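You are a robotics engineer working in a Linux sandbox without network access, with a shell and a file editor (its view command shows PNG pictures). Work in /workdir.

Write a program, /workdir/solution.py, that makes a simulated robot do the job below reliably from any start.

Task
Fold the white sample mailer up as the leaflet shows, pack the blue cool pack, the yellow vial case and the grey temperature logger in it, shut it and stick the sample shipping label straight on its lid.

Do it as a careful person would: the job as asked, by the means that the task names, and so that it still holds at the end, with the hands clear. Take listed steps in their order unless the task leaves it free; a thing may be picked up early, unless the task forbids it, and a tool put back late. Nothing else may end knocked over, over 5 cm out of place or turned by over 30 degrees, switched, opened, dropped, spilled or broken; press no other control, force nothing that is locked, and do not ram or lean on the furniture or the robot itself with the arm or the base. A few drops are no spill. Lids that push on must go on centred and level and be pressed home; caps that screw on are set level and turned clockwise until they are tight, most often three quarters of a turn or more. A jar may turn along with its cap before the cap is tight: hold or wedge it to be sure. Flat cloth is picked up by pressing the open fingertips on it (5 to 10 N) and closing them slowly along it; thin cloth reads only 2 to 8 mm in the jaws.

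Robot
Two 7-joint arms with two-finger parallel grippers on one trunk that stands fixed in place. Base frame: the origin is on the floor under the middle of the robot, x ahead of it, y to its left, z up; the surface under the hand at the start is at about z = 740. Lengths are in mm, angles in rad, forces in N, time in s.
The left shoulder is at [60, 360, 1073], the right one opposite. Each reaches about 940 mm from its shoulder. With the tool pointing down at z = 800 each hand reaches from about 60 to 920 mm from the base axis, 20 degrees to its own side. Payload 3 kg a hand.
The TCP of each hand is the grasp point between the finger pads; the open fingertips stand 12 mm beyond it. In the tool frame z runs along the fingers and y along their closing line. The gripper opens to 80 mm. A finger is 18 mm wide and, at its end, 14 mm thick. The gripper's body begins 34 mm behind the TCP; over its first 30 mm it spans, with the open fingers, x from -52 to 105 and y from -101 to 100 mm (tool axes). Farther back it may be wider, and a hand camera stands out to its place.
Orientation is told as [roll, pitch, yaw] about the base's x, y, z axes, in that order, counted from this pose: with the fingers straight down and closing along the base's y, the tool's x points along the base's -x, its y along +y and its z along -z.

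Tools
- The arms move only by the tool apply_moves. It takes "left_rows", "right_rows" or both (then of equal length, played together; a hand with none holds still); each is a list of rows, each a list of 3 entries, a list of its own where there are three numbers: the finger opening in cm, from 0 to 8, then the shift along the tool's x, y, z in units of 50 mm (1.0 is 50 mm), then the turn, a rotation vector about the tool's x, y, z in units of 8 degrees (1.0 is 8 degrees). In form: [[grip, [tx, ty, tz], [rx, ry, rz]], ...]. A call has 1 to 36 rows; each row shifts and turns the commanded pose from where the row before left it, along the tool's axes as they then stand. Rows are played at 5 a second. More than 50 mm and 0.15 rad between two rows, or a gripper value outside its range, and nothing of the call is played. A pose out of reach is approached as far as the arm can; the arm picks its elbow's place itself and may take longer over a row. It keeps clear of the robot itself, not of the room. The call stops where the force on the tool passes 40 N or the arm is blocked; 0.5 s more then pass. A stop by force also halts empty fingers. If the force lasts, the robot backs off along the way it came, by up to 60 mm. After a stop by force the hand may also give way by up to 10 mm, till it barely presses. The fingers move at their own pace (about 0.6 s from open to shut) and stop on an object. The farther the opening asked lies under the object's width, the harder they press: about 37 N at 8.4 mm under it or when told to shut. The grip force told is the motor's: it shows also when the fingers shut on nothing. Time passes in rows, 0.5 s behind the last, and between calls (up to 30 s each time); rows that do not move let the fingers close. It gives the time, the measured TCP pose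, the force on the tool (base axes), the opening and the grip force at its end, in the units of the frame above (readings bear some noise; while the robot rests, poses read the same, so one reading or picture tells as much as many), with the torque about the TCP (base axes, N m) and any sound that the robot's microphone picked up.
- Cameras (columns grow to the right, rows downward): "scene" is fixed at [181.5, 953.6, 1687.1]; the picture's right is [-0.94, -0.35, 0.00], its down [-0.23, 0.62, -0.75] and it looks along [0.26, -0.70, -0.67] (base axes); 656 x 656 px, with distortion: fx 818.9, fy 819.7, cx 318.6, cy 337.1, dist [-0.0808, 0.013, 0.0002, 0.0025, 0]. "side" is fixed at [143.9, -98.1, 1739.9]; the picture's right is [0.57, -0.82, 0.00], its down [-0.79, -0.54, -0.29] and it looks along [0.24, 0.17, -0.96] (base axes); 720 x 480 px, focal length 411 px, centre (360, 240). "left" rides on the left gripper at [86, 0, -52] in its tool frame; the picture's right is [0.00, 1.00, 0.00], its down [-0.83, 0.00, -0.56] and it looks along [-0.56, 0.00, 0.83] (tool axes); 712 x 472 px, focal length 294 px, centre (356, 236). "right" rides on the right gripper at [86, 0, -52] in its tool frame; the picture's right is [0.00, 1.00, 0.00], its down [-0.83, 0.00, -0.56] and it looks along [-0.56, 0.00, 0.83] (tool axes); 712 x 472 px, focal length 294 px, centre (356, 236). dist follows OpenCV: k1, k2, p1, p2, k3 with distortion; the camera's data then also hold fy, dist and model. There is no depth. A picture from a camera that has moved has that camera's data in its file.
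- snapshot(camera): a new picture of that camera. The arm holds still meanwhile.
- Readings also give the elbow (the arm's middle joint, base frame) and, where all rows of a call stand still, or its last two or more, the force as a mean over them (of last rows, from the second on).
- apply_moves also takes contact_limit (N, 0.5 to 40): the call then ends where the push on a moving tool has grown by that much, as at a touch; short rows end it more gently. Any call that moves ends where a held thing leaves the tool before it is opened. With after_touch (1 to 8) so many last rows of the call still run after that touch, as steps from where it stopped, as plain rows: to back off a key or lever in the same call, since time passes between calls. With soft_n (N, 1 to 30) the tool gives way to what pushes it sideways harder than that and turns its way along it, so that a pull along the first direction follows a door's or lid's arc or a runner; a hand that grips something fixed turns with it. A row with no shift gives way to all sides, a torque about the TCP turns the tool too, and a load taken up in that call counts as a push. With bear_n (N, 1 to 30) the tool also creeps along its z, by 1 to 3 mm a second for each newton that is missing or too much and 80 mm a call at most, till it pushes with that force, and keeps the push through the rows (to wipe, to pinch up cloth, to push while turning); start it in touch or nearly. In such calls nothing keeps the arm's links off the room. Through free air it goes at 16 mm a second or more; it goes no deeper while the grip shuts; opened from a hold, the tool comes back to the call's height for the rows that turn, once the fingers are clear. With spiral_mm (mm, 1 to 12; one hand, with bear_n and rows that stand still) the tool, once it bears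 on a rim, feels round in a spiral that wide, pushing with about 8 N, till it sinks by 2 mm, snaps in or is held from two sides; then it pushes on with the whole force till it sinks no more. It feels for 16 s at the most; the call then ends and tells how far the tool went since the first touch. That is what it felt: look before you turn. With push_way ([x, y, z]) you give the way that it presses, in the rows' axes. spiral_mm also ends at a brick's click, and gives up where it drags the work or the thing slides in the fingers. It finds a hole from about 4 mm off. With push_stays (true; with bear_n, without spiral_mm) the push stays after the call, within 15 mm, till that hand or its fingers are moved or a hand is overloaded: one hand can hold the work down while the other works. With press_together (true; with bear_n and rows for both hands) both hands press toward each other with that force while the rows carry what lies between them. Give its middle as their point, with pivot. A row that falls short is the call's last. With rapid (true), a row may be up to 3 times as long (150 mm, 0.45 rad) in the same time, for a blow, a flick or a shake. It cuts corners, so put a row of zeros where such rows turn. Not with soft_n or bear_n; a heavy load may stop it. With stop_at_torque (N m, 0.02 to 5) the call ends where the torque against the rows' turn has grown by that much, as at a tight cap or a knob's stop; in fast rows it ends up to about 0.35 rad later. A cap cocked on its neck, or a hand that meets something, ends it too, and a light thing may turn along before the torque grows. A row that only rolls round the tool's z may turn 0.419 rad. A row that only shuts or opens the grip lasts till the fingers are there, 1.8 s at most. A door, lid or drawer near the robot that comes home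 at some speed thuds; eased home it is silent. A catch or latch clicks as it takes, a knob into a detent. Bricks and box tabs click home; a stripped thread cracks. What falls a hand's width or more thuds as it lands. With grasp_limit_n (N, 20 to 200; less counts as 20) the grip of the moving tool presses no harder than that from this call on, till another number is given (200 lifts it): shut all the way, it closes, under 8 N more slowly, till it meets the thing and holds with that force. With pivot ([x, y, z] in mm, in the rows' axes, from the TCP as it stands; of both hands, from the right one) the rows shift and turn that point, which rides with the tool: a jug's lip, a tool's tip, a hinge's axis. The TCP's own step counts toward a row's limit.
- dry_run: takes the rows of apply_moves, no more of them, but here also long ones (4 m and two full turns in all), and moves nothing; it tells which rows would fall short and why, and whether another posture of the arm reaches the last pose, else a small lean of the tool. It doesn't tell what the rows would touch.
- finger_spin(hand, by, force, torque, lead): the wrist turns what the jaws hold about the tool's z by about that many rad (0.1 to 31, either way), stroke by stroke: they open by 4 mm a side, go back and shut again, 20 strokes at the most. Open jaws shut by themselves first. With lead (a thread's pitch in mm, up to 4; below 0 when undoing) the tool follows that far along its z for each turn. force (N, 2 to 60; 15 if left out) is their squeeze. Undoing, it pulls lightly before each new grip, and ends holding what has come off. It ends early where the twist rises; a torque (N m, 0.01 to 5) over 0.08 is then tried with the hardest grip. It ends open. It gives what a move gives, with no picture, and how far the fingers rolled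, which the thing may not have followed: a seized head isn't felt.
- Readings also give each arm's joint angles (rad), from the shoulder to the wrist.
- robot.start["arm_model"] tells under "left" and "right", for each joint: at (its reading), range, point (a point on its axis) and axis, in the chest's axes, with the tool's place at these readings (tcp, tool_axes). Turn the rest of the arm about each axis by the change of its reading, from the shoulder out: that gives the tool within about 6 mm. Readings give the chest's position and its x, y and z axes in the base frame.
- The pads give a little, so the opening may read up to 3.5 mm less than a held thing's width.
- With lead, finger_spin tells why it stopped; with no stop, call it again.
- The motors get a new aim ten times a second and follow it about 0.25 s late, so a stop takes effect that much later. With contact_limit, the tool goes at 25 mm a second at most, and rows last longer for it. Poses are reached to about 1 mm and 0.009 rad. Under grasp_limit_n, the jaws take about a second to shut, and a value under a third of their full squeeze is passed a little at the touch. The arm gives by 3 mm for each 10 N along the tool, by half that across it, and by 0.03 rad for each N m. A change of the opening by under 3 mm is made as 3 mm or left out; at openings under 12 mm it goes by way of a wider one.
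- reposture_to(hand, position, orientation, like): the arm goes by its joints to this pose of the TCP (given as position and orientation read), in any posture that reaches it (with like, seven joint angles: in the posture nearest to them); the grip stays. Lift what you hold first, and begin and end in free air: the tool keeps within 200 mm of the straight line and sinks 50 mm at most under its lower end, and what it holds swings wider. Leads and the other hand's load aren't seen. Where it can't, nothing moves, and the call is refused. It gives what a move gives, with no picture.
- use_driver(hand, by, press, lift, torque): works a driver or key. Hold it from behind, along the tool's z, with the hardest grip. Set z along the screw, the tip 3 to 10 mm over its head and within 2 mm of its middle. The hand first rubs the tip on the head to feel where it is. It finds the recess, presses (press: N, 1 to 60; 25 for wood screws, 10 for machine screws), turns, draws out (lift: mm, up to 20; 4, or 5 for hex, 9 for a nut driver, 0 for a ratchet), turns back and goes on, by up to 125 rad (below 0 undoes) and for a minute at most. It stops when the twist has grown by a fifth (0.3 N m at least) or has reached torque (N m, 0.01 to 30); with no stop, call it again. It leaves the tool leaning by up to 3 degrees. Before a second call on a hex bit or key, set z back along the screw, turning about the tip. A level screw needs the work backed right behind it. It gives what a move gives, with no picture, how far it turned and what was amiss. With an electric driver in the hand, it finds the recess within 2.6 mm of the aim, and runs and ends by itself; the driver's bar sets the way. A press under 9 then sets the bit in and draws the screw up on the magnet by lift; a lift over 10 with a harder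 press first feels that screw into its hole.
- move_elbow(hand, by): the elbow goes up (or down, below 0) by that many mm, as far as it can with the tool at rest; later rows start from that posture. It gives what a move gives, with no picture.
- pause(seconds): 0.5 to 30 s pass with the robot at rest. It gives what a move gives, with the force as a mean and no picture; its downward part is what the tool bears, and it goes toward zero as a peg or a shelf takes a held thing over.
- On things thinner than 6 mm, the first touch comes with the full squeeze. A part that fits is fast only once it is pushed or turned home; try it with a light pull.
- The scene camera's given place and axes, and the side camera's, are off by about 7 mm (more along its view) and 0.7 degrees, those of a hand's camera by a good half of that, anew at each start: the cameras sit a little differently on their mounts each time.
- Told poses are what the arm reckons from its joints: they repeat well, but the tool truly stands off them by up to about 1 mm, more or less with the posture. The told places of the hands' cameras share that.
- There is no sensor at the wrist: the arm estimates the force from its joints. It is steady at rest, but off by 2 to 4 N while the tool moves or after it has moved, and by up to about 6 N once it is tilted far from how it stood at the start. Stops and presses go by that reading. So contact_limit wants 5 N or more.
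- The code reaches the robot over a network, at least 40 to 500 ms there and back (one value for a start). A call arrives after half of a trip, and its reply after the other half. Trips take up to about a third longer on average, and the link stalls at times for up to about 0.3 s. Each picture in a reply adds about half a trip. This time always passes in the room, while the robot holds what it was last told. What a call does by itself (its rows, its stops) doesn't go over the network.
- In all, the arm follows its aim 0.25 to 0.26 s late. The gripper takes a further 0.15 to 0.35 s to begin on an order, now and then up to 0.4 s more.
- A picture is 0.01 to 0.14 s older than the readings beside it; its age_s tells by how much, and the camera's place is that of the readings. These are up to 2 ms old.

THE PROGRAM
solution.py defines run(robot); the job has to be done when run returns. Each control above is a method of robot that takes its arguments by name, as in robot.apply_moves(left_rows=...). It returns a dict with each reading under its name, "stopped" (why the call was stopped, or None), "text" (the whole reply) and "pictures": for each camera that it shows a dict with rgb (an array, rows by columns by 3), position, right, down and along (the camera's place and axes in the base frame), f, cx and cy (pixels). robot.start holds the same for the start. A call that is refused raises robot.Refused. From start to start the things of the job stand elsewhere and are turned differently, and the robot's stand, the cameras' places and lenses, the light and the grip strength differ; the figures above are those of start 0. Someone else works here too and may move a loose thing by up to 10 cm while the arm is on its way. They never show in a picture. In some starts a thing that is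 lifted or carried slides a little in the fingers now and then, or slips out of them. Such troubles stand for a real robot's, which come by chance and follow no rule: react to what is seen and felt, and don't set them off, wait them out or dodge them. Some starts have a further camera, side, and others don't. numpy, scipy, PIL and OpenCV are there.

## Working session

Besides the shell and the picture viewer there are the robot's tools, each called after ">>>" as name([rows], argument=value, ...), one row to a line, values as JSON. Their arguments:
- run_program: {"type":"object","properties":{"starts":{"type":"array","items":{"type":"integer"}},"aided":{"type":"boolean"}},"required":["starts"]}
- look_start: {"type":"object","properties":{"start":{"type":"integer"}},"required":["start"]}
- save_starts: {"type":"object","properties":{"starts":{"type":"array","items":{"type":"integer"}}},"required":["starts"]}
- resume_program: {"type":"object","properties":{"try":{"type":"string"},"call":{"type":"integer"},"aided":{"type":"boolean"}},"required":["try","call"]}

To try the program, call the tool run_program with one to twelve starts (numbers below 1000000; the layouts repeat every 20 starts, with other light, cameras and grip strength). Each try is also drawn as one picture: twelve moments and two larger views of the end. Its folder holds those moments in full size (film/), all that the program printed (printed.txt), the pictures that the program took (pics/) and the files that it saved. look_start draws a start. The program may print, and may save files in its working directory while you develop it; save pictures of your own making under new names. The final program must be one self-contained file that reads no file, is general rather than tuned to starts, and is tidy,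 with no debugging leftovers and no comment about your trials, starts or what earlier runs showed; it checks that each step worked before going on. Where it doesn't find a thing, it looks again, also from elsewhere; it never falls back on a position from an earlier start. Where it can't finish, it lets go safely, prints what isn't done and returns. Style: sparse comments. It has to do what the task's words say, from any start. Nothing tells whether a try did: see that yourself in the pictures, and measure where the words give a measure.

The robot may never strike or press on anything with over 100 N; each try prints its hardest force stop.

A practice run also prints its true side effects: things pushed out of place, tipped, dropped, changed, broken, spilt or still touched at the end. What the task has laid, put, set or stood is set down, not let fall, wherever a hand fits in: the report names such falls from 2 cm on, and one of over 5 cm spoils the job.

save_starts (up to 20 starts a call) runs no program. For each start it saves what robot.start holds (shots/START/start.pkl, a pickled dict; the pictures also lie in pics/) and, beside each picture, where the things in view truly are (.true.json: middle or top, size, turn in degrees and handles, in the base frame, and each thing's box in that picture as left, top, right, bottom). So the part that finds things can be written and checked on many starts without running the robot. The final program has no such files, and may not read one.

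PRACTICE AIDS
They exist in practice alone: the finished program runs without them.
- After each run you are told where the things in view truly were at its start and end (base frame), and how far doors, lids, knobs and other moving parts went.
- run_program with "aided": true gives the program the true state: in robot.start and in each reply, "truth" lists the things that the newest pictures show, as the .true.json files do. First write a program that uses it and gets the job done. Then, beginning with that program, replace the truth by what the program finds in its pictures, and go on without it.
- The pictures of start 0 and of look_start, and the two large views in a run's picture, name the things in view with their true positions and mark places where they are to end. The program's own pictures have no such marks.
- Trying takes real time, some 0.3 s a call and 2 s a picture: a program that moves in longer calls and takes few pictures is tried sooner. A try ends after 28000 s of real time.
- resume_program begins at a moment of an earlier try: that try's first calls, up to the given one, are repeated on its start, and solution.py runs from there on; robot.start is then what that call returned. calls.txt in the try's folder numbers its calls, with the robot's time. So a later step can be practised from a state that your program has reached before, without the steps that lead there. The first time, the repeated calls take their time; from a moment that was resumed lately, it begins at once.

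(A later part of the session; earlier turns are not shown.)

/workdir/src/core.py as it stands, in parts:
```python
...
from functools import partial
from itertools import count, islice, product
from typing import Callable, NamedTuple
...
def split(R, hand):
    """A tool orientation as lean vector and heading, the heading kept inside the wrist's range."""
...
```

```bash
cd /workdir && sed -i 's/from itertools import count, islice, product/from itertools import count, islice/' src/core.py && python3 - <<'E'
import re
for n in 'core sight fit cell plan fold pack lid label job'.split():
    p=f'src/{n}.py'; s=open(p).read()
    s=s.strip('\n')+'\n'
    if n!='core': s='\n\n'+s
    s=re.sub(r'\n{4,}','\n\n\n',s)
    open(p,'w').write(s)
E
bash mkfinal.sh; grep -n '#' solution.py; cp solution.py old/final_107.py
```

```text
1690 lines; longest 160 triple blanks 0
1220:        hold.tighten()  # not sooner, or the lid's wing is in the wall's way
```

>>> run_program(starts=[200,201,202,203,204,205,206,207,208,209,210,211])

```text
start 200: the program ran to its end; ended at 1244 s after 594 calls; force stops 0; side effects: none; picture: runs/107_start200/film.png
truly, at the start (base frame, mm): white sample mailer middle [464.0, 91.0, 741.0], turned 158.0 degrees; blue cool pack middle [446.0, 342.0, 748.0], turned -174.0 degrees; white sample mailer inside top [462.0, 88.0, 743.0], turned 158.0 degrees; yellow vial case middle [625.0, 240.0, 749.0], turned 18.0 degrees; grey temperature logger middle [388.0, -285.0, 748.0], turned -81.0 degrees; sample shipping label middle [550.0, -265.0, 815.0], turned -123.0 degrees; label feeder middle [586.0, -289.0, 777.0], turned -123.0 degrees; white sample mailer left lid wing middle [496.0, -105.0, 741.0], turned to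 0.0 degrees (shut 90.0, open 0.0); white sample mailer right front ear middle [389.0, 212.0, 741.0], turned to -0.0 degrees (shut 90.0, open 0.0); white sample mailer front wall middle [496.0, 170.0, 741.0], turned to 0.0 degrees (shut 90.0, open 0.0); white sample mailer left back ear middle [539.0, -30.0, 741.0], turned to 0.0 degrees (shut 90.0, open 0.0); white sample mailer tuck flap middle [370.0, -140.0, 741.0], turned to -0.0 degrees (shut 90.0, open 0.0); white sample mailer lid middle [400.0, -66.0, 741.0], turned to -0.0 degrees (shut 90.0, open 0.0); white sample mailer left inner wall middle [637.0, 22.0, 741.0], turned to 0.0 degrees (shut 90.0, open 0.0); white sample mailer right outer wall middle [350.0, 137.0, 741.0], turned to -0.0 degrees (shut 90.0, open 0.0); white sample mailer left front ear middle [602.0, 126.0, 741.0], turned to -0.0 degrees (shut 90.0, open 0.0)
truly, at the end (base frame, mm): white sample mailer middle [538.0, 164.0, 741.0], turned -91.0 degrees; blue cool pack middle [536.0, 209.0, 751.0], turned 178.0 degrees; white sample mailer inside top [542.0, 164.0, 743.0], turned -91.0 degrees; yellow vial case middle [537.0, 117.0, 752.0], turned 0.0 degrees; grey temperature logger middle [535.0, 163.0, 751.0], turned 179.0 degrees; sample shipping label middle [533.0, 147.0, 799.0], turned -90.0 degrees; white sample mailer left wall top middle [540.0, 255.0, 800.0], turned to 89.1 degrees (shut 90.0, open 0.0); white sample mailer right wall top middle [537.0, 74.0, 800.0], turned to 88.9 degrees (shut 90.0, open 0.0); white sample mailer left lid wing middle [540.0, 243.0, 776.0], turned to 100.1 degrees (shut 90.0, open 0.0); white sample mailer left outer wall middle [540.0, 258.0, 771.0], turned to 89.5 degrees (shut 90.0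, open 0.0); white sample mailer right lid wing middle [538.0, 85.0, 776.0], turned to 96.0 degrees (shut 90.0, open 0.0); white sample mailer left front ear middle [508.0, 255.0, 769.0], turned to 89.5 degrees (shut 90.0, open 0.0); white sample mailer left inner wall middle [540.0, 251.0, 771.0], turned to 90.2 degrees (shut 90.0, open 0.0); white sample mailer right outer wall middle [537.0, 71.0, 771.0], turned to 89.5 degrees (shut 90.0, open 0.0); white sample mailer right front ear middle [505.0, 75.0, 769.0], turned to 89.5 degrees (shut 90.0, open 0.0); white sample mailer right inner wall middle [537.0, 78.0, 771.0], turned to 90.4 degrees (shut 90.0, open 0.0)
truly, parts that move: white sample mailer left lid wing turns from 90 (shut) to 0 (open) degrees: 0 at the start, 0 to 172 on the way, 100.1 at the end; white sample mailer right front ear turns from 90 (shut) to 0 (open) degrees: -0 at the start, -0 to 146.7 on the way, 89.5 at the end; white sample mailer front wall turns from 90 (shut) to 0 (open) degrees: 0 at the start, 0 to 130 on the way, 89.4 at the end; white sample mailer left back ear turns from 90 (shut) to 0 (open) degrees: 0 at the start, -1.9 to 145.7 on the way, 89.5 at the end; white sample mailer tuck flap turns from 90 (shut) to 0 (open) degrees: -0 at the start, -0 to 116.2 on the way, 88 at the end; white sample mailer lid turns from 90 (shut) to 0 (open) degrees: -0 at the start, -1.9 to 91.5 on the way, 91.5 at the end; white sample mailer left inner wall turns from 90 (shut) to 0 (open) degrees: 0 at the start, 0 to 110.6 on the way, 90.2 at the end; white sample mailer right outer wall turns from 90 (shut) to 0 (open) degrees: -0 at the start, -0 to 90.5 on the way, 89.5 at the end
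clearing the bench: the load slipped out of the fingers
packing the logger: the load slipped out of the fingers
The mailer is folded, packed, shut and labelled.

start 201: the program ran to its end; ended at 1092 s after 489 calls; force stops 0; side effects: none; picture: runs/107_start201/film.png
truly, at the start (base frame, mm): white sample mailer middle [587.0, -76.0, 741.0], turned -67.0 degrees; blue cool pack middle [766.0, 316.0, 748.0], turned -46.0 degrees; white sample mailer inside top [591.0, -74.0, 743.0], turned -67.0 degrees; yellow vial case middle [710.0, 187.0, 749.0], turned -67.0 degrees; grey temperature logger middle [625.0, -384.0, 748.0], turned 77.0 degrees; sample shipping label middle [793.0, -368.0, 815.0], turned -89.0 degrees; white sample mailer left inner wall middle [515.0, 96.0, 741.0], turned to 0.0 degrees (shut 90.0, open 0.0); white sample mailer left back ear middle [621.0, 63.0, 741.0], turned to 0.0 degrees (shut 90.0, open 0.0); white sample mailer left wall top middle [527.0, 67.0, 741.0], turned to 0.0 degrees (shut 90.0, open 0.0); white sample mailer left outer wall middle [540.0, 37.0, 741.0], turned to -0.0 degrees (shut 90.0, open 0.0); white sample mailer left lid wing middle [705.0, 85.0, 741.0], turned to 0.0 degrees (shut 90.0, open 0.0); white sample mailer left front ear middle [465.0, -2.0, 741.0], turned to -0.0 degrees (shut 90.0, open 0.0); white sample mailer back wall middle [666.0, -43.0, 741.0], turned to -0.0 degrees (shut 90.0, open 0.0); white sample mailer right front ear middle [554.0, -214.0, 741.0], turned to -0.0 degrees (shut 90.0, open 0.0); white sample mailer lid middle [744.0, -11.0, 741.0], turned to -0.0 degrees (shut 90.0, open 0.0); white sample mailer right inner wall middle [659.0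, -248.0, 741.0], turned to 0.0 degrees (shut 90.0, open 0.0)
truly, at the end (base frame, mm): white sample mailer middle [554.0, -6.0, 741.0], turned -89.0 degrees; blue cool pack middle [554.0, 37.0, 751.0], turned 0.0 degrees; white sample mailer inside top [558.0, -6.0, 743.0], turned -89.0 degrees; yellow vial case middle [554.0, -53.0, 752.0], turned 1.0 degrees; sample shipping label middle [551.0, -26.0, 799.0], turned -88.0 degrees; white sample mailer left wall top middle [552.0, 84.0, 800.0], turned to 90.2 degrees (shut 90.0, open 0.0); white sample mailer right wall top middle [556.0, -96.0, 800.0], turned to 89.1 degrees (shut 90.0, open 0.0); white sample mailer left lid wing middle [552.0, 72.0, 776.0], turned to 99.7 degrees (shut 90.0, open 0.0); white sample mailer left outer wall middle [551.0, 87.0, 771.0], turned to 89.5 degrees (shut 90.0, open 0.0); white sample mailer left front ear middle [520.0, 83.0, 769.0], turned to 89.5 degrees (shut 90.0, open 0.0); white sample mailer right lid wing middle [556.0, -87.0, 776.0], turned to 94.1 degrees (shut 90.0, open 0.0); white sample mailer left inner wall middle [552.0, 80.0, 771.0], turned to 89.1 degrees (shut 90.0, open 0.0); white sample mailer right outer wall middle [556.0, -100.0, 771.0], turned to 89.5 degrees (shut 90.0, open 0.0); white sample mailer right front ear middle [524.0, -97.0, 769.0], turned to 89.5 degrees (shut 90.0, open 0.0); white sample mailer right inner wall middle [556.0, -93.0, 771.0], turned to 90.2 degrees (shut 90.0, open 0.0); white sample mailer left back ear middle [583.0, 85.0, 769.0], turned to 89.5 degrees (shut 90.0, open 0.0)
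truly, parts that move: white sample mailer left inner wall turns from 90 (shut) to 0 (open) degrees: 0 at the start, 0 to 109 on the way, 89.1 at the end; white sample mailer left back ear turns from 90 (shut) to 0 (open) degrees: 0 at the start, -1.3 to 145.3 on the way, 89.5 at the end; white sample mailer left wall top turns from 90 (shut) to 0 (open) degrees: 0 at the start, 0 to 98.2 on the way, 90.2 at the end; white sample mailer left outer wall turns from 90 (shut) to 0 (open) degrees: -0 at the start, -0 to 90.4 on the way, 89.5 at the end; white sample mailer left lid wing turns from 90 (shut) to 0 (open) degrees: 0 at the start, 0 to 172 on the way, 99.7 at the end; white sample mailer left front ear turns from 90 (shut) to 0 (open) degrees: -0 at the start, -0.3 to 146.3 on the way, 89.5 at the end; white sample mailer back wall turns from 90 (shut) to 0 (open) degrees: -0 at the start, -0 to 91.3 on the way, 90.9 at the end; white sample mailer right front ear turns from 90 (shut) to 0 (open) degrees: -0 at the start, -0 to 145.4 on the way, 89.5 at the end
The mailer is folded, packed, shut and labelled.

start 202: the program ran to its end; ended at 1149 s after 551 calls; force stops 0; side effects: none; picture: runs/107_start202/film.png
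truly, at the start (base frame, mm): white sample mailer middle [470.0, 38.0, 741.0], turned -108.0 degrees; blue cool pack middle [681.0, 200.0, 748.0], turned -9.0 degrees; white sample mailer inside top [473.0, 36.0, 743.0], turned -108.0 degrees; yellow vial case middle [581.0, 330.0, 749.0], turned -15.0 degrees; grey temperature logger middle [475.0, -452.0, 748.0], turned -126.0 degrees; sample shipping label middle [591.0, -346.0, 815.0], turned -115.0 degrees; label feeder middle [630.0, -364.0, 777.0], turned -115.0 degrees; white sample mailer left outer wall middle [507.0, 154.0, 741.0], turned to -0.0 degrees (shut 90.0, open 0.0); white sample mailer left wall top middle [517.0, 185.0, 741.0], turned to 0.0 degrees (shut 90.0, open 0.0); white sample mailer left inner wall middle [526.0, 215.0, 741.0], turned to 0.0 degrees (shut 90.0, open 0.0); white sample mailer left front ear middle [424.0, 173.0, 741.0], turned to -0.0 degrees (shut 90.0, open 0.0); white sample mailer left back ear middle [585.0, 121.0, 741.0], turned to 0.0 degrees (shut 90.0, open 0.0); white sample mailer front wall middle [388.0, 63.0, 741.0], turned to 0.0 degrees (shut 90.0, open 0.0); white sample mailer back wall middle [551.0, 11.0, 741.0], turned to -0.0 degrees (shut 90.0, open 0.0); white sample mailer right lid wing middle [600.0, -113.0, 741.0], turned to 0.0 degrees (shut 90.0, open 0.0); white sample mailer left lid wing middle [663.0, 84.0, 741.0], turned to 0.0 degrees (shut 90.0, open 0.0)
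truly, at the end (base frame, mm): white sample mailer middle [511.0, 21.0, 741.0], turned -90.0 degrees; blue cool pack middle [513.0, 65.0, 751.0], turned -2.0 degrees; white sample mailer inside top [515.0, 21.0, 743.0], turned -90.0 degrees; grey temperature logger middle [510.0, 19.0, 751.0], turned -180.0 degrees; sample shipping label middle [500.0, 1.0, 798.0], turned -90.0 degrees; white sample mailer left wall top middle [511.0, 111.0, 800.0], turned to 90.1 degrees (shut 90.0, open 0.0); white sample mailer right wall top middle [511.0, -70.0, 799.0], turned to 90.5 degrees (shut 90.0, open 0.0); white sample mailer right lid wing middle [512.0, -60.0, 776.0], turned to 93.6 degrees (shut 90.0, open 0.0); white sample mailer left lid wing middle [511.0, 99.0, 776.0], turned to 99.6 degrees (shut 90.0, open 0.0); white sample mailer left outer wall middle [511.0, 114.0, 771.0], turned to 89.5 degrees (shut 90.0, open 0.0); white sample mailer right outer wall middle [511.0, -73.0, 771.0], turned to 89.5 degrees (shut 90.0, open 0.0); white sample mailer left front ear middle [479.0, 111.0, 769.0], turned to 89.5 degrees (shut 90.0, open 0.0); white sample mailer right front ear middle [479.0, -70.0, 769.0], turned to 89.5 degrees (shut 90.0, open 0.0); white sample mailer left inner wall middle [511.0, 107.0, 771.0], turned to 89.2 degrees (shut 90.0, open 0.0); white sample mailer right inner wall middle [511.0, -66.0, 771.0], turned to 88.8 degrees (shut 90.0, open 0.0); white sample mailer left back ear middle [542.0, 111.0, 769.0], turned to 89.5 degrees (shut 90.0, open 0.0)
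truly, parts that move: white sample mailer left outer wall turns from 90 (shut) to 0 (open) degrees: -0 at the start, -0 to 90.4 on the way, 89.5 at the end; white sample mailer left wall top turns from 90 (shut) to 0 (open) degrees: 0 at the start, 0 to 99.3 on the way, 90.1 at the end; white sample mailer left inner wall turns from 90 (shut) to 0 (open) degrees: 0 at the start, 0 to 108.2 on the way, 89.2 at the end; white sample mailer left front ear turns from 90 (shut) to 0 (open) degrees: -0 at the start, -0.4 to 144.8 on the way, 89.5 at the end; white sample mailer left back ear turns from 90 (shut) to 0 (open) degrees: 0 at the start, -1.8 to 143.3 on the way, 89.5 at the end; white sample mailer front wall turns from 90 (shut) to 0 (open) degrees: 0 at the start, 0 to 131 on the way, 89.4 at the end; white sample mailer back wall turns from 90 (shut) to 0 (open) degrees: -0 at the start, -0 to 91.3 on the way, 90.9 at the end; white sample mailer right lid wing turns from 90 (shut) to 0 (open) degrees: 0 at the start, 0 to 159.4 on the way, 93.6 at the end
packing the cool pack: stopped in row 7 (left hand): the force on the tool changed by as much as was asked; the commanded pose now lies on the row's line, as far along as the tool got
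The mailer is folded, packed, shut and labelled.

start 203: the program ran to its end; ended at 1252 s after 558 calls; force stops 1, the hardest at 40 N; side effects: none; picture: runs/107_start203/film.png
truly, at the start (base frame, mm): white sample mailer middle [574.0, -62.0, 741.0], turned -72.0 degrees; blue cool pack middle [537.0, 258.0, 748.0], turned -130.0 degrees; white sample mailer inside top [578.0, -61.0, 743.0], turned -72.0 degrees; yellow vial case middle [781.0, 265.0, 749.0], turned 170.0 degrees; grey temperature logger middle [543.0, -330.0, 748.0], turned -169.0 degrees; sample shipping label middle [709.0, -341.0, 815.0], turned -67.0 degrees; white sample mailer left inner wall middle [515.0, 115.0, 741.0], turned to 0.0 degrees (shut 90.0, open 0.0); white sample mailer right front ear middle [531.0, -197.0, 741.0], turned to -0.0 degrees (shut 90.0, open 0.0); white sample mailer left wall top middle [525.0, 85.0, 741.0], turned to 0.0 degrees (shut 90.0, open 0.0); white sample mailer left back ear middle [618.0, 74.0, 741.0], turned to 0.0 degrees (shut 90.0, open 0.0); white sample mailer left outer wall middle [536.0, 54.0, 741.0], turned to -0.0 degrees (shut 90.0, open 0.0); white sample mailer left lid wing middle [703.0, 90.0, 741.0], turned to 0.0 degrees (shut 90.0, open 0.0); white sample mailer right wall top middle [623.0, -209.0, 741.0], turned to 0.0 degrees (shut 90.0, open 0.0); white sample mailer right outer wall middle [613.0, -178.0, 741.0], turned to -0.0 degrees (shut 90.0, open 0.0); white sample mailer right inner wall middle [633.0, -239.0, 741.0], turned to 0.0 degrees (shut 90.0, open 0.0); white sample mailer front wall middle [494.0, -89.0, 741.0], turned to 0.0 degrees (shut 90.0, open 0.0)
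truly, at the end (base frame, mm): white sample mailer middle [545.0, 56.0, 741.0], turned -92.0 degrees; blue cool pack middle [544.0, 101.0, 751.0], turned 177.0 degrees; white sample mailer inside top [549.0, 56.0, 743.0], turned -92.0 degrees; yellow vial case middle [540.0, 9.0, 752.0], turned 179.0 degrees; grey temperature logger middle [542.0, 55.0, 751.0], turned 178.0 degrees; sample shipping label middle [541.0, 36.0, 799.0], turned -92.0 degrees; white sample mailer left wall top middle [549.0, 146.0, 799.0], turned to 93.3 degrees (shut 90.0, open 0.0); white sample mailer right wall top middle [542.0, -34.0, 800.0], turned to 89.5 degrees (shut 90.0, open 0.0); white sample mailer left lid wing middle [549.0, 135.0, 776.0], turned to 98.9 degrees (shut 90.0, open 0.0); white sample mailer left outer wall middle [549.0, 150.0, 771.0], turned to 89.5 degrees (shut 90.0, open 0.0); white sample mailer right lid wing middle [543.0, -24.0, 776.0], turned to 95.0 degrees (shut 90.0, open 0.0); white sample mailer left front ear middle [517.0, 148.0, 769.0], turned to 89.5 degrees (shut 90.0, open 0.0); white sample mailer right outer wall middle [542.0, -37.0, 771.0], turned to 89.5 degrees (shut 90.0, open 0.0); white sample mailer left inner wall middle [549.0, 143.0, 771.0], turned to 85.9 degrees (shut 90.0, open 0.0); white sample mailer right front ear middle [510.0, -33.0, 769.0], turned to 89.5 degrees (shut 90.0, open 0.0); white sample mailer right inner wall middle [542.0, -30.0, 771.0], turned to 89.8 degrees (shut 90.0, open 0.0)
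truly, parts that move: white sample mailer left inner wall turns from 90 (shut) to 0 (open) degrees: 0 at the start, 0 to 104.1 on the way, 85.9 at the end; white sample mailer right front ear turns from 90 (shut) to 0 (open) degrees: -0 at the start, -0 to 145.8 on the way, 89.5 at the end; white sample mailer left wall top turns from 90 (shut) to 0 (open) degrees: 0 at the start, 0 to 98.5 on the way, 93.3 at the end; white sample mailer left back ear turns from 90 (shut) to 0 (open) degrees: 0 at the start, -2.1 to 144.2 on the way, 89.5 at the end; white sample mailer left outer wall turns from 90 (shut) to 0 (open) degrees: -0 at the start, -0 to 90 on the way, 89.5 at the end; white sample mailer left lid wing turns from 90 (shut) to 0 (open) degrees: 0 at the start, 0 to 172 on the way, 98.9 at the end; white sample mailer right wall top turns from 90 (shut) to 0 (open) degrees: 0 at the start, -0.2 to 98.3 on the way, 89.5 at the end; white sample mailer right outer wall turns from 90 (shut) to 0 (open) degrees: -0 at the start, -0 to 90.3 on the way, 89.5 at the end
clearing the bench: the fingers missed the vial case
The mailer is folded, packed, shut and labelled.

start 204: the program ran to its end; ended at 1197 s after 565 calls; force stops 0; side effects: none; picture: runs/107_start204/film.png
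truly, at the start (base frame, mm): white sample mailer middle [574.0, 122.0, 741.0], turned -81.0 degrees; blue cool pack middle [521.0, 375.0, 748.0], turned -79.0 degrees; white sample mailer inside top [578.0, 123.0, 743.0], turned -81.0 degrees; yellow vial case middle [676.0, 420.0, 749.0], turned -104.0 degrees; grey temperature logger middle [626.0, -238.0, 748.0], turned 97.0 degrees; sample shipping label middle [699.0, -197.0, 815.0], turned -102.0 degrees; white sample mailer left inner wall middle [544.0, 307.0, 741.0], turned to -0.0 degrees (shut 90.0, open 0.0); white sample mailer left wall top middle [549.0, 275.0, 741.0], turned to -0.0 degrees (shut 90.0, open 0.0); white sample mailer left outer wall middle [554.0, 243.0, 741.0], turned to -0.0 degrees (shut 90.0, open 0.0); white sample mailer left front ear middle [472.0, 222.0, 741.0], turned to -0.0 degrees (shut 90.0, open 0.0); label feeder middle [741.0, -206.0, 777.0], turned -102.0 degrees; white sample mailer right inner wall middle [603.0, -62.0, 741.0], turned to 0.0 degrees (shut 90.0, open 0.0); white sample mailer left back ear middle [639.0, 249.0, 741.0], turned to 0.0 degrees (shut 90.0, open 0.0); white sample mailer right wall top middle [598.0, -30.0, 741.0], turned to 0.0 degrees (shut 90.0, open 0.0); white sample mailer right outer wall middle [593.0, 2.0, 741.0], turned to -0.0 degrees (shut 90.0, open 0.0); white sample mailer right front ear middle [509.0, -4.0, 741.0], turned to -0.0 degrees (shut 90.0, open 0.0)
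truly, at the end (base frame, mm): white sample mailer middle [560.0, 175.0, 741.0], turned -90.0 degrees; blue cool pack middle [560.0, 221.0, 751.0], turned -2.0 degrees; white sample mailer inside top [564.0, 175.0, 743.0], turned -90.0 degrees; yellow vial case middle [558.0, 128.0, 752.0], turned 1.0 degrees; grey temperature logger middle [556.0, 173.0, 751.0], turned 1.0 degrees; sample shipping label middle [558.0, 154.0, 799.0], turned -90.0 degrees; white sample mailer left wall top middle [560.0, 266.0, 799.0], turned to 93.6 degrees (shut 90.0, open 0.0); white sample mailer right wall top middle [560.0, 85.0, 800.0], turned to 88.0 degrees (shut 90.0, open 0.0); white sample mailer left lid wing middle [561.0, 254.0, 776.0], turned to 99.4 degrees (shut 90.0, open 0.0); white sample mailer left outer wall middle [560.0, 269.0, 771.0], turned to 89.5 degrees (shut 90.0, open 0.0); white sample mailer left front ear middle [528.0, 266.0, 769.0], turned to 89.5 degrees (shut 90.0, open 0.0); white sample mailer left inner wall middle [560.0, 262.0, 771.0], turned to 85.6 degrees (shut 90.0, open 0.0); white sample mailer right lid wing middle [561.0, 95.0, 776.0], turned to 93.7 degrees (shut 90.0, open 0.0); white sample mailer right outer wall middle [560.0, 82.0, 771.0], turned to 89.5 degrees (shut 90.0, open 0.0); white sample mailer right front ear middle [528.0, 85.0, 769.0], turned to 89.5 degrees (shut 90.0, open 0.0); white sample mailer right inner wall middle [560.0, 89.0, 771.0], turned to 91.3 degrees (shut 90.0, open 0.0)
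truly, parts that move: white sample mailer left inner wall turns from 90 (shut) to 0 (open) degrees: -0 at the start, -0.2 to 111.2 on the way, 85.6 at the end; white sample mailer left wall top turns from 90 (shut) to 0 (open) degrees: -0 at the start, -0.2 to 99.2 on the way, 93.6 at the end; white sample mailer left outer wall turns from 90 (shut) to 0 (open) degrees: -0 at the start, -0 to 90.1 on the way, 89.5 at the end; white sample mailer left front ear turns from 90 (shut) to 0 (open) degrees: -0 at the start, -0.4 to 148.3 on the way, 89.5 at the end; white sample mailer right inner wall turns from 90 (shut) to 0 (open) degrees: 0 at the start, 0 to 108.8 on the way, 91.3 at the end; white sample mailer left back ear turns from 90 (shut) to 0 (open) degrees: 0 at the start, -1.7 to 142.4 on the way, 89.5 at the end; white sample mailer right wall top turns from 90 (shut) to 0 (open) degrees: 0 at the start, -0.2 to 99.4 on the way, 88 at the end; white sample mailer right outer wall turns from 90 (shut) to 0 (open) degrees: -0 at the start, -0 to 90.5 on the way, 89.5 at the end
creasing the right wall: the load slipped out of the fingers
The mailer is folded, packed, shut and labelled.

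start 205: the program ran to its end; ended at 1259 s after 561 calls; force stops 1, the hardest at 40 N; side effects: none; picture: runs/107_start205/film.png
truly, at the start (base frame, mm): white sample mailer middle [409.0, -113.0, 741.0], turned -84.0 degrees; blue cool pack middle [373.0, 233.0, 748.0], turned -92.0 degrees; white sample mailer inside top [413.0, -113.0, 743.0], turned -84.0 degrees; yellow vial case middle [599.0, 146.0, 749.0], turned 143.0 degrees; grey temperature logger middle [414.0, -431.0, 748.0], turned 45.0 degrees; sample shipping label middle [504.0, -383.0, 815.0], turned -67.0 degrees; label feeder middle [544.0, -367.0, 777.0], turned -67.0 degrees; mailer leaflet middle [871.0, 38.0, 873.0], turned -92.0 degrees; white sample mailer left lid wing middle [567.0, 8.0, 741.0], turned to 0.0 degrees (shut 90.0, open 0.0); white sample mailer right inner wall middle [429.0, -299.0, 741.0], turned to 0.0 degrees (shut 90.0, open 0.0); white sample mailer left back ear middle [480.0, 10.0, 741.0], turned to 0.0 degrees (shut 90.0, open 0.0); white sample mailer tuck flap middle [657.0, -86.0, 741.0], turned to -0.0 degrees (shut 90.0, open 0.0); white sample mailer right wall top middle [425.0, -267.0, 741.0], turned to 0.0 degrees (shut 90.0, open 0.0); white sample mailer lid middle [577.0, -95.0, 741.0], turned to -0.0 degrees (shut 90.0, open 0.0); white sample mailer right back ear middle [505.0, -218.0, 741.0], turned to 0.0 degrees (shut 90.0, open 0.0); white sample mailer right outer wall middle [422.0, -235.0, 741.0], turned to -0.0 degrees (shut 90.0, open 0.0)
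truly, at the end (base frame, mm): white sample mailer middle [555.0, 90.0, 741.0], turned -92.0 degrees; blue cool pack middle [560.0, 135.0, 751.0], turned -5.0 degrees; white sample mailer inside top [559.0, 90.0, 743.0], turned -92.0 degrees; yellow vial case middle [551.0, 43.0, 752.0], turned 177.0 degrees; grey temperature logger middle [556.0, 88.0, 751.0], turned -2.0 degrees; sample shipping label middle [550.0, 71.0, 799.0], turned -92.0 degrees; white sample mailer left wall top middle [559.0, 180.0, 799.0], turned to 91.0 degrees (shut 90.0, open 0.0); white sample mailer right wall top middle [551.0, 0.0, 800.0], turned to 90.0 degrees (shut 90.0, open 0.0); white sample mailer left lid wing middle [559.0, 168.0, 776.0], turned to 100.2 degrees (shut 90.0, open 0.0); white sample mailer left outer wall middle [559.0, 183.0, 771.0], turned to 89.5 degrees (shut 90.0, open 0.0); white sample mailer left front ear middle [527.0, 181.0, 769.0], turned to 89.5 degrees (shut 90.0, open 0.0); white sample mailer left inner wall middle [558.0, 176.0, 771.0], turned to 88.3 degrees (shut 90.0, open 0.0); white sample mailer right lid wing middle [552.0, 10.0, 776.0], turned to 94.4 degrees (shut 90.0, open 0.0); white sample mailer right outer wall middle [551.0, -3.0, 771.0], turned to 89.5 degrees (shut 90.0, open 0.0); white sample mailer right front ear middle [519.0, 1.0, 769.0], turned to 89.5 degrees (shut 90.0, open 0.0); white sample mailer right inner wall middle [551.0, 4.0, 771.0], turned to 89.3 degrees (shut 90.0, open 0.0)
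truly, parts that move: white sample mailer left lid wing turns from 90 (shut) to 0 (open) degrees: 0 at the start, 0 to 172 on the way, 100.2 at the end; white sample mailer right inner wall turns from 90 (shut) to 0 (open) degrees: 0 at the start, 0 to 105.2 on the way, 89.3 at the end; white sample mailer left back ear turns from 90 (shut) to 0 (open) degrees: 0 at the start, -2 to 141.3 on the way, 89.5 at the end; white sample mailer tuck flap turns from 90 (shut) to 0 (open) degrees: -0 at the start, -0 to 116.2 on the way, 88 at the end; white sample mailer right wall top turns from 90 (shut) to 0 (open) degrees: 0 at the start, -0.2 to 99.2 on the way, 90 at the end; white sample mailer lid turns from 90 (shut) to 0 (open) degrees: -0 at the start, -1.9 to 91.5 on the way, 91.5 at the end; white sample mailer right back ear turns from 90 (shut) to 0 (open) degrees: 0 at the start, -2 to 135 on the way, 89.5 at the end; white sample mailer right outer wall turns from 90 (shut) to 0 (open) degrees: -0 at the start, -0 to 90.4 on the way, 89.5 at the end
The mailer is folded, packed, shut and labelled.

start 206: the program ran to its end; ended at 1262 s after 527 calls; force stops 0; side effects: none; picture: runs/107_start206/film.png
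truly, at the start (base frame, mm): white sample mailer middle [579.0, -152.0, 741.0], turned -80.0 degrees; blue cool pack middle [547.0, 238.0, 748.0], turned 97.0 degrees; white sample mailer inside top [582.0, -152.0, 743.0], turned -80.0 degrees; yellow vial case middle [758.0, 78.0, 749.0], turned -4.0 degrees; grey temperature logger middle [585.0, -486.0, 748.0], turned -52.0 degrees; sample shipping label middle [690.0, -371.0, 815.0], turned -94.0 degrees; white sample mailer right front ear middle [516.0, -280.0, 741.0], turned to -0.0 degrees (shut 90.0, open 0.0); white sample mailer right wall top middle [605.0, -305.0, 741.0], turned to 0.0 degrees (shut 90.0, open 0.0); white sample mailer right outer wall middle [600.0, -273.0, 741.0], turned to -0.0 degrees (shut 90.0, open 0.0); white sample mailer front wall middle [495.0, -167.0, 741.0], turned to 0.0 degrees (shut 90.0, open 0.0); white sample mailer right inner wall middle [611.0, -336.0, 741.0], turned to 0.0 degrees (shut 90.0, open 0.0); white sample mailer left inner wall middle [546.0, 32.0, 741.0], turned to 0.0 degrees (shut 90.0, open 0.0); white sample mailer left wall top middle [552.0, 0.0, 741.0], turned to 0.0 degrees (shut 90.0, open 0.0); white sample mailer left outer wall middle [557.0, -32.0, 741.0], turned to -0.0 degrees (shut 90.0, open 0.0); white sample mailer left back ear middle [642.0, -25.0, 741.0], turned to 0.0 degrees (shut 90.0, open 0.0); white sample mailer right back ear middle [681.0, -251.0, 741.0], turned to 0.0 degrees (shut 90.0, open 0.0)
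truly, at the end (base frame, mm): white sample mailer middle [494.0, -8.0, 741.0], turned -86.0 degrees; blue cool pack middle [487.0, 36.0, 751.0], turned -177.0 degrees; white sample mailer inside top [498.0, -8.0, 743.0], turned -86.0 degrees; yellow vial case middle [493.0, -54.0, 752.0], turned 5.0 degrees; grey temperature logger middle [491.0, -10.0, 751.0], turned 4.0 degrees; sample shipping label middle [493.0, -28.0, 799.0], turned -86.0 degrees; white sample mailer left wall top middle [487.0, 82.0, 799.0], turned to 90.6 degrees (shut 90.0, open 0.0); white sample mailer right wall top middle [500.0, -98.0, 800.0], turned to 90.4 degrees (shut 90.0, open 0.0); white sample mailer left lid wing middle [489.0, 70.0, 776.0], turned to 99.9 degrees (shut 90.0, open 0.0); white sample mailer right lid wing middle [500.0, -88.0, 776.0], turned to 95.0 degrees (shut 90.0, open 0.0); white sample mailer left outer wall middle [487.0, 85.0, 771.0], turned to 89.5 degrees (shut 90.0, open 0.0); white sample mailer right outer wall middle [500.0, -102.0, 771.0], turned to 89.5 degrees (shut 90.0, open 0.0); white sample mailer left front ear middle [456.0, 79.0, 769.0], turned to 89.5 degrees (shut 90.0, open 0.0); white sample mailer right front ear middle [468.0, -100.0, 769.0], turned to 89.5 degrees (shut 90.0, open 0.0); white sample mailer left inner wall middle [488.0, 78.0, 771.0], turned to 88.7 degrees (shut 90.0, open 0.0); white sample mailer right inner wall middle [500.0, -94.0, 771.0], turned to 88.9 degrees (shut 90.0, open 0.0)
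truly, parts that move: white sample mailer right front ear turns from 90 (shut) to 0 (open) degrees: -0 at the start, -0 to 147.2 on the way, 89.5 at the end; white sample mailer right wall top turns from 90 (shut) to 0 (open) degrees: 0 at the start, -0.2 to 98.9 on the way, 90.4 at the end; white sample mailer right outer wall turns from 90 (shut) to 0 (open) degrees: -0 at the start, -0 to 90.4 on the way, 89.5 at the end; white sample mailer front wall turns from 90 (shut) to 0 (open) degrees: 0 at the start, 0 to 126.7 on the way, 89.4 at the end; white sample mailer right inner wall turns from 90 (shut) to 0 (open) degrees: 0 at the start, 0 to 111.1 on the way, 88.9 at the end; white sample mailer left inner wall turns from 90 (shut) to 0 (open) degrees: 0 at the start, 0 to 110.9 on the way, 88.7 at the end; white sample mailer left wall top turns from 90 (shut) to 0 (open) degrees: 0 at the start, 0 to 98.4 on the way, 90.6 at the end; white sample mailer left outer wall turns from 90 (shut) to 0 (open) degrees: -0 at the start, -0 to 90.4 on the way, 89.5 at the end
The mailer is folded, packed, shut and labelled.

start 207: the program ran to its end; ended at 1272 s after 630 calls; force stops 0; side effects: none; picture: runs/107_start207/film.png
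truly, at the start (base frame, mm): white sample mailer middle [423.0, -65.0, 741.0], turned -65.0 degrees; blue cool pack middle [331.0, 261.0, 748.0], turned 144.0 degrees; white sample mailer inside top [427.0, -63.0, 743.0], turned -65.0 degrees; yellow vial case middle [623.0, 226.0, 749.0], turned -119.0 degrees; grey temperature logger middle [459.0, -360.0, 748.0], turned 134.0 degrees; sample shipping label middle [585.0, -297.0, 815.0], turned -121.0 degrees; label feeder middle [622.0, -319.0, 777.0], turned -121.0 degrees; white sample mailer right inner wall middle [503.0, -233.0, 741.0], turned to 0.0 degrees (shut 90.0, open 0.0); white sample mailer left lid wing middle [533.0, 101.0, 741.0], turned to 0.0 degrees (shut 90.0, open 0.0); white sample mailer right wall top middle [490.0, -205.0, 741.0], turned to 0.0 degrees (shut 90.0, open 0.0); white sample mailer left back ear middle [450.0, 75.0, 741.0], turned to 0.0 degrees (shut 90.0, open 0.0); white sample mailer right outer wall middle [476.0, -176.0, 741.0], turned to -0.0 degrees (shut 90.0, open 0.0); white sample mailer right front ear middle [397.0, -205.0, 741.0], turned to -0.0 degrees (shut 90.0, open 0.0); white sample mailer left inner wall middle [343.0, 104.0, 741.0], turned to 0.0 degrees (shut 90.0, open 0.0); white sample mailer left wall top middle [357.0, 75.0, 741.0], turned to 0.0 degrees (shut 90.0, open 0.0); white sample mailer right back ear middle [549.0, -132.0, 741.0], turned to 0.0 degrees (shut 90.0, open 0.0)
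truly, at the end (base frame, mm): white sample mailer middle [487.0, 75.0, 741.0], turned -92.0 degrees; blue cool pack middle [484.0, 120.0, 751.0], turned 177.0 degrees; white sample mailer inside top [491.0, 75.0, 743.0], turned -92.0 degrees; grey temperature logger middle [486.0, 74.0, 751.0], turned 179.0 degrees; sample shipping label middle [483.0, 57.0, 799.0], turned -91.0 degrees; white sample mailer left wall top middle [489.0, 166.0, 800.0], turned to 89.6 degrees (shut 90.0, open 0.0); white sample mailer right wall top middle [484.0, -15.0, 800.0], turned to 89.4 degrees (shut 90.0, open 0.0); white sample mailer right lid wing middle [485.0, -6.0, 776.0], turned to 91.3 degrees (shut 90.0, open 0.0); white sample mailer left lid wing middle [490.0, 154.0, 776.0], turned to 99.1 degrees (shut 90.0, open 0.0); white sample mailer left outer wall middle [489.0, 169.0, 771.0], turned to 89.5 degrees (shut 90.0, open 0.0); white sample mailer right outer wall middle [484.0, -18.0, 771.0], turned to 89.5 degrees (shut 90.0, open 0.0); white sample mailer left front ear middle [457.0, 166.0, 769.0], turned to 89.5 degrees (shut 90.0, open 0.0); white sample mailer right front ear middle [453.0, -14.0, 769.0], turned to 89.5 degrees (shut 90.0, open 0.0); white sample mailer left inner wall middle [489.0, 162.0, 771.0], turned to 89.7 degrees (shut 90.0, open 0.0); white sample mailer right inner wall middle [485.0, -11.0, 771.0], turned to 89.9 degrees (shut 90.0, open 0.0); white sample mailer left back ear middle [520.0, 165.0, 769.0], turned to 89.5 degrees (shut 90.0, open 0.0)
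truly, parts that move: white sample mailer right inner wall turns from 90 (shut) to 0 (open) degrees: 0 at the start, 0 to 106.7 on the way, 89.9 at the end; white sample mailer left lid wing turns from 90 (shut) to 0 (open) degrees: 0 at the start, 0 to 172 on the way, 99.1 at the end; white sample mailer right wall top turns from 90 (shut) to 0 (open) degrees: 0 at the start, -0.2 to 89.6 on the way, 89.4 at the end; white sample mailer left back ear turns from 90 (shut) to 0 (open) degrees: 0 at the start, -1.9 to 143.8 on the way, 89.5 at the end; white sample mailer right outer wall turns from 90 (shut) to 0 (open) degrees: -0 at the start, -0 to 90.4 on the way, 89.5 at the end; white sample mailer right front ear turns from 90 (shut) to 0 (open) degrees: -0 at the start, -0.1 to 145.1 on the way, 89.5 at the end; white sample mailer left inner wall turns from 90 (shut) to 0 (open) degrees: 0 at the start, 0 to 110.1 on the way, 89.7 at the end; white sample mailer left wall top turns from 90 (shut) to 0 (open) degrees: 0 at the start, 0 to 98.9 on the way, 89.6 at the end
packing the cool pack: the load slipped out of the fingers
packing the vial case: the load slipped out of the fingers
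The mailer is folded, packed, shut and labelled.

start 208: the program ran to its end; ended at 1333 s after 656 calls; force stops 3, the hardest at 40 N; side effects: none; picture: runs/107_start208/film.png
truly, at the start (base frame, mm): white sample mailer middle [559.0, -40.0, 741.0], turned -116.0 degrees; blue cool pack middle [605.0, 255.0, 748.0], turned 138.0 degrees; white sample mailer inside top [563.0, -41.0, 743.0], turned -116.0 degrees; yellow vial case middle [743.0, 270.0, 749.0], turned -115.0 degrees; grey temperature logger middle [578.0, -400.0, 748.0], turned -96.0 degrees; sample shipping label middle [683.0, -377.0, 815.0], turned -75.0 degrees; white sample mailer left inner wall middle [640.0, 129.0, 741.0], turned to 0.0 degrees (shut 90.0, open 0.0); white sample mailer left wall top middle [626.0, 100.0, 741.0], turned to 0.0 degrees (shut 90.0, open 0.0); white sample mailer left outer wall middle [612.0, 71.0, 741.0], turned to -0.0 degrees (shut 90.0, open 0.0); white sample mailer right inner wall middle [479.0, -208.0, 741.0], turned to 0.0 degrees (shut 90.0, open 0.0); white sample mailer left front ear middle [533.0, 100.0, 741.0], turned to -0.0 degrees (shut 90.0, open 0.0); white sample mailer right back ear middle [586.0, -180.0, 741.0], turned to 0.0 degrees (shut 90.0, open 0.0); white sample mailer right wall top middle [492.0, -180.0, 741.0], turned to 0.0 degrees (shut 90.0, open 0.0); label feeder middle [724.0, -366.0, 777.0], turned -75.0 degrees; white sample mailer right lid wing middle [668.0, -206.0, 741.0], turned to 0.0 degrees (shut 90.0, open 0.0); white sample mailer right outer wall middle [506.0, -150.0, 741.0], turned to -0.0 degrees (shut 90.0, open 0.0)
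truly, at the end (base frame, mm): white sample mailer middle [501.0, 5.0, 741.0], turned -90.0 degrees; white sample mailer inside top [505.0, 5.0, 743.0], turned -90.0 degrees; grey temperature logger middle [499.0, 2.0, 751.0], turned -180.0 degrees; sample shipping label middle [496.0, -16.0, 799.0], turned -90.0 degrees; white sample mailer left wall top middle [501.0, 95.0, 800.0], turned to 89.9 degrees (shut 90.0, open 0.0); white sample mailer right wall top middle [501.0, -85.0, 800.0], turned to 90.3 degrees (shut 90.0, open 0.0); white sample mailer right lid wing middle [502.0, -76.0, 776.0], turned to 93.4 degrees (shut 90.0, open 0.0); white sample mailer left lid wing middle [501.0, 83.0, 776.0], turned to 100.5 degrees (shut 90.0, open 0.0); white sample mailer right outer wall middle [501.0, -89.0, 771.0], turned to 89.5 degrees (shut 90.0, open 0.0); white sample mailer left outer wall middle [501.0, 99.0, 771.0], turned to 89.5 degrees (shut 90.0, open 0.0); white sample mailer left front ear middle [469.0, 95.0, 769.0], turned to 89.5 degrees (shut 90.0, open 0.0); white sample mailer right front ear middle [470.0, -85.0, 769.0], turned to 89.5 degrees (shut 90.0, open 0.0); white sample mailer left inner wall middle [501.0, 91.0, 771.0], turned to 89.4 degrees (shut 90.0, open 0.0); white sample mailer right inner wall middle [501.0, -81.0, 771.0], turned to 89.0 degrees (shut 90.0, open 0.0); white sample mailer right back ear middle [533.0, -85.0, 769.0], turned to 89.5 degrees (shut 90.0, open 0.0); white sample mailer left back ear middle [532.0, 95.0, 769.0], turned to 89.5 degrees (shut 90.0, open 0.0)
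truly, parts that move: white sample mailer left inner wall turns from 90 (shut) to 0 (open) degrees: 0 at the start, -0.1 to 107.1 on the way, 89.4 at the end; white sample mailer left wall top turns from 90 (shut) to 0 (open) degrees: 0 at the start, -0.1 to 98.9 on the way, 89.9 at the end; white sample mailer left outer wall turns from 90 (shut) to 0 (open) degrees: -0 at the start, -0 to 90.4 on the way, 89.5 at the end; white sample mailer right inner wall turns from 90 (shut) to 0 (open) degrees: 0 at the start, 0 to 109.9 on the way, 89 at the end; white sample mailer left front ear turns from 90 (shut) to 0 (open) degrees: -0 at the start, -0.2 to 146.6 on the way, 89.5 at the end; white sample mailer right back ear turns from 90 (shut) to 0 (open) degrees: 0 at the start, -1.9 to 142.2 on the way, 89.5 at the end; white sample mailer right wall top turns from 90 (shut) to 0 (open) degrees: 0 at the start, -0.2 to 98.6 on the way, 90.3 at the end; white sample mailer right lid wing turns from 90 (shut) to 0 (open) degrees: 0 at the start, 0 to 158.9 on the way, 93.4 at the end
creasing the right wall: stopped in row 19 (left hand): the force on the tool passed its limit at 40 N (the readings are from after the stop); the commanded pose is now the measured one
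locking the right wall: stopped in row 3 (right hand): the force on the tool passed its limit at 40 N (the readings are from after the stop); the commanded pose is now the measured one
packing the logger: the load slipped out of the fingers
packing the logger: the load slipped out of the fingers
The mailer is folded, packed, shut and labelled.

start 209: the program ran to its end; ended at 1226 s after 536 calls; force stops 0; side effects: none; picture: runs/107_start209/film.png
truly, at the start (base frame, mm): white sample mailer middle [518.0, -63.0, 741.0], turned -114.0 degrees; blue cool pack middle [581.0, 329.0, 748.0], turned -156.0 degrees; white sample mailer inside top [522.0, -65.0, 743.0], turned -114.0 degrees; yellow vial case middle [709.0, 121.0, 749.0], turned 87.0 degrees; grey temperature logger middle [471.0, -332.0, 748.0], turned -167.0 degrees; sample shipping label middle [644.0, -321.0, 815.0], turned -123.0 degrees; white sample mailer right wall top middle [456.0, -205.0, 741.0], turned to 0.0 degrees (shut 90.0, open 0.0); white sample mailer right outer wall middle [469.0, -176.0, 741.0], turned to -0.0 degrees (shut 90.0, open 0.0); white sample mailer right inner wall middle [443.0, -234.0, 741.0], turned to 0.0 degrees (shut 90.0, open 0.0); white sample mailer right back ear middle [549.0, -202.0, 741.0], turned to 0.0 degrees (shut 90.0, open 0.0); white sample mailer right front ear middle [395.0, -135.0, 741.0], turned to -0.0 degrees (shut 90.0, open 0.0); white sample mailer right lid wing middle [633.0, -226.0, 741.0], turned to 0.0 degrees (shut 90.0, open 0.0); white sample mailer back wall middle [597.0, -98.0, 741.0], turned to -0.0 degrees (shut 90.0, open 0.0); white sample mailer left inner wall middle [593.0, 108.0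, 741.0], turned to 0.0 degrees (shut 90.0, open 0.0); white sample mailer left wall top middle [580.0, 79.0, 741.0], turned to 0.0 degrees (shut 90.0, open 0.0); white sample mailer left front ear middle [487.0, 75.0, 741.0], turned to -0.0 degrees (shut 90.0, open 0.0)
truly, at the end (base frame, mm): white sample mailer middle [526.0, 52.0, 741.0], turned -88.0 degrees; white sample mailer inside top [530.0, 52.0, 743.0], turned -88.0 degrees; yellow vial case middle [523.0, 4.0, 752.0], turned -180.0 degrees; grey temperature logger middle [521.0, 50.0, 751.0], turned -179.0 degrees; sample shipping label middle [523.0, 32.0, 799.0], turned -89.0 degrees; white sample mailer left wall top middle [523.0, 142.0, 800.0], turned to 88.2 degrees (shut 90.0, open 0.0); white sample mailer right wall top middle [528.0, -38.0, 799.0], turned to 90.7 degrees (shut 90.0, open 0.0); white sample mailer left lid wing middle [524.0, 130.0, 776.0], turned to 100.7 degrees (shut 90.0, open 0.0); white sample mailer left outer wall middle [523.0, 146.0, 771.0], turned to 89.5 degrees (shut 90.0, open 0.0); white sample mailer left front ear middle [491.0, 142.0, 769.0], turned to 89.5 degrees (shut 90.0, open 0.0); white sample mailer right lid wing middle [528.0, -28.0, 776.0], turned to 95.3 degrees (shut 90.0, open 0.0); white sample mailer left inner wall middle [523.0, 139.0, 771.0], turned to 91.1 degrees (shut 90.0, open 0.0); white sample mailer right outer wall middle [528.0, -41.0, 771.0], turned to 89.5 degrees (shut 90.0, open 0.0); white sample mailer right inner wall middle [528.0, -34.0, 771.0], turned to 88.6 degrees (shut 90.0, open 0.0); white sample mailer left back ear middle [554.0, 143.0, 769.0], turned to 89.5 degrees (shut 90.0, open 0.0); white sample mailer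 lid middle [526.0, 52.0, 797.0], turned to 91.5 degrees (shut 90.0, open 0.0)
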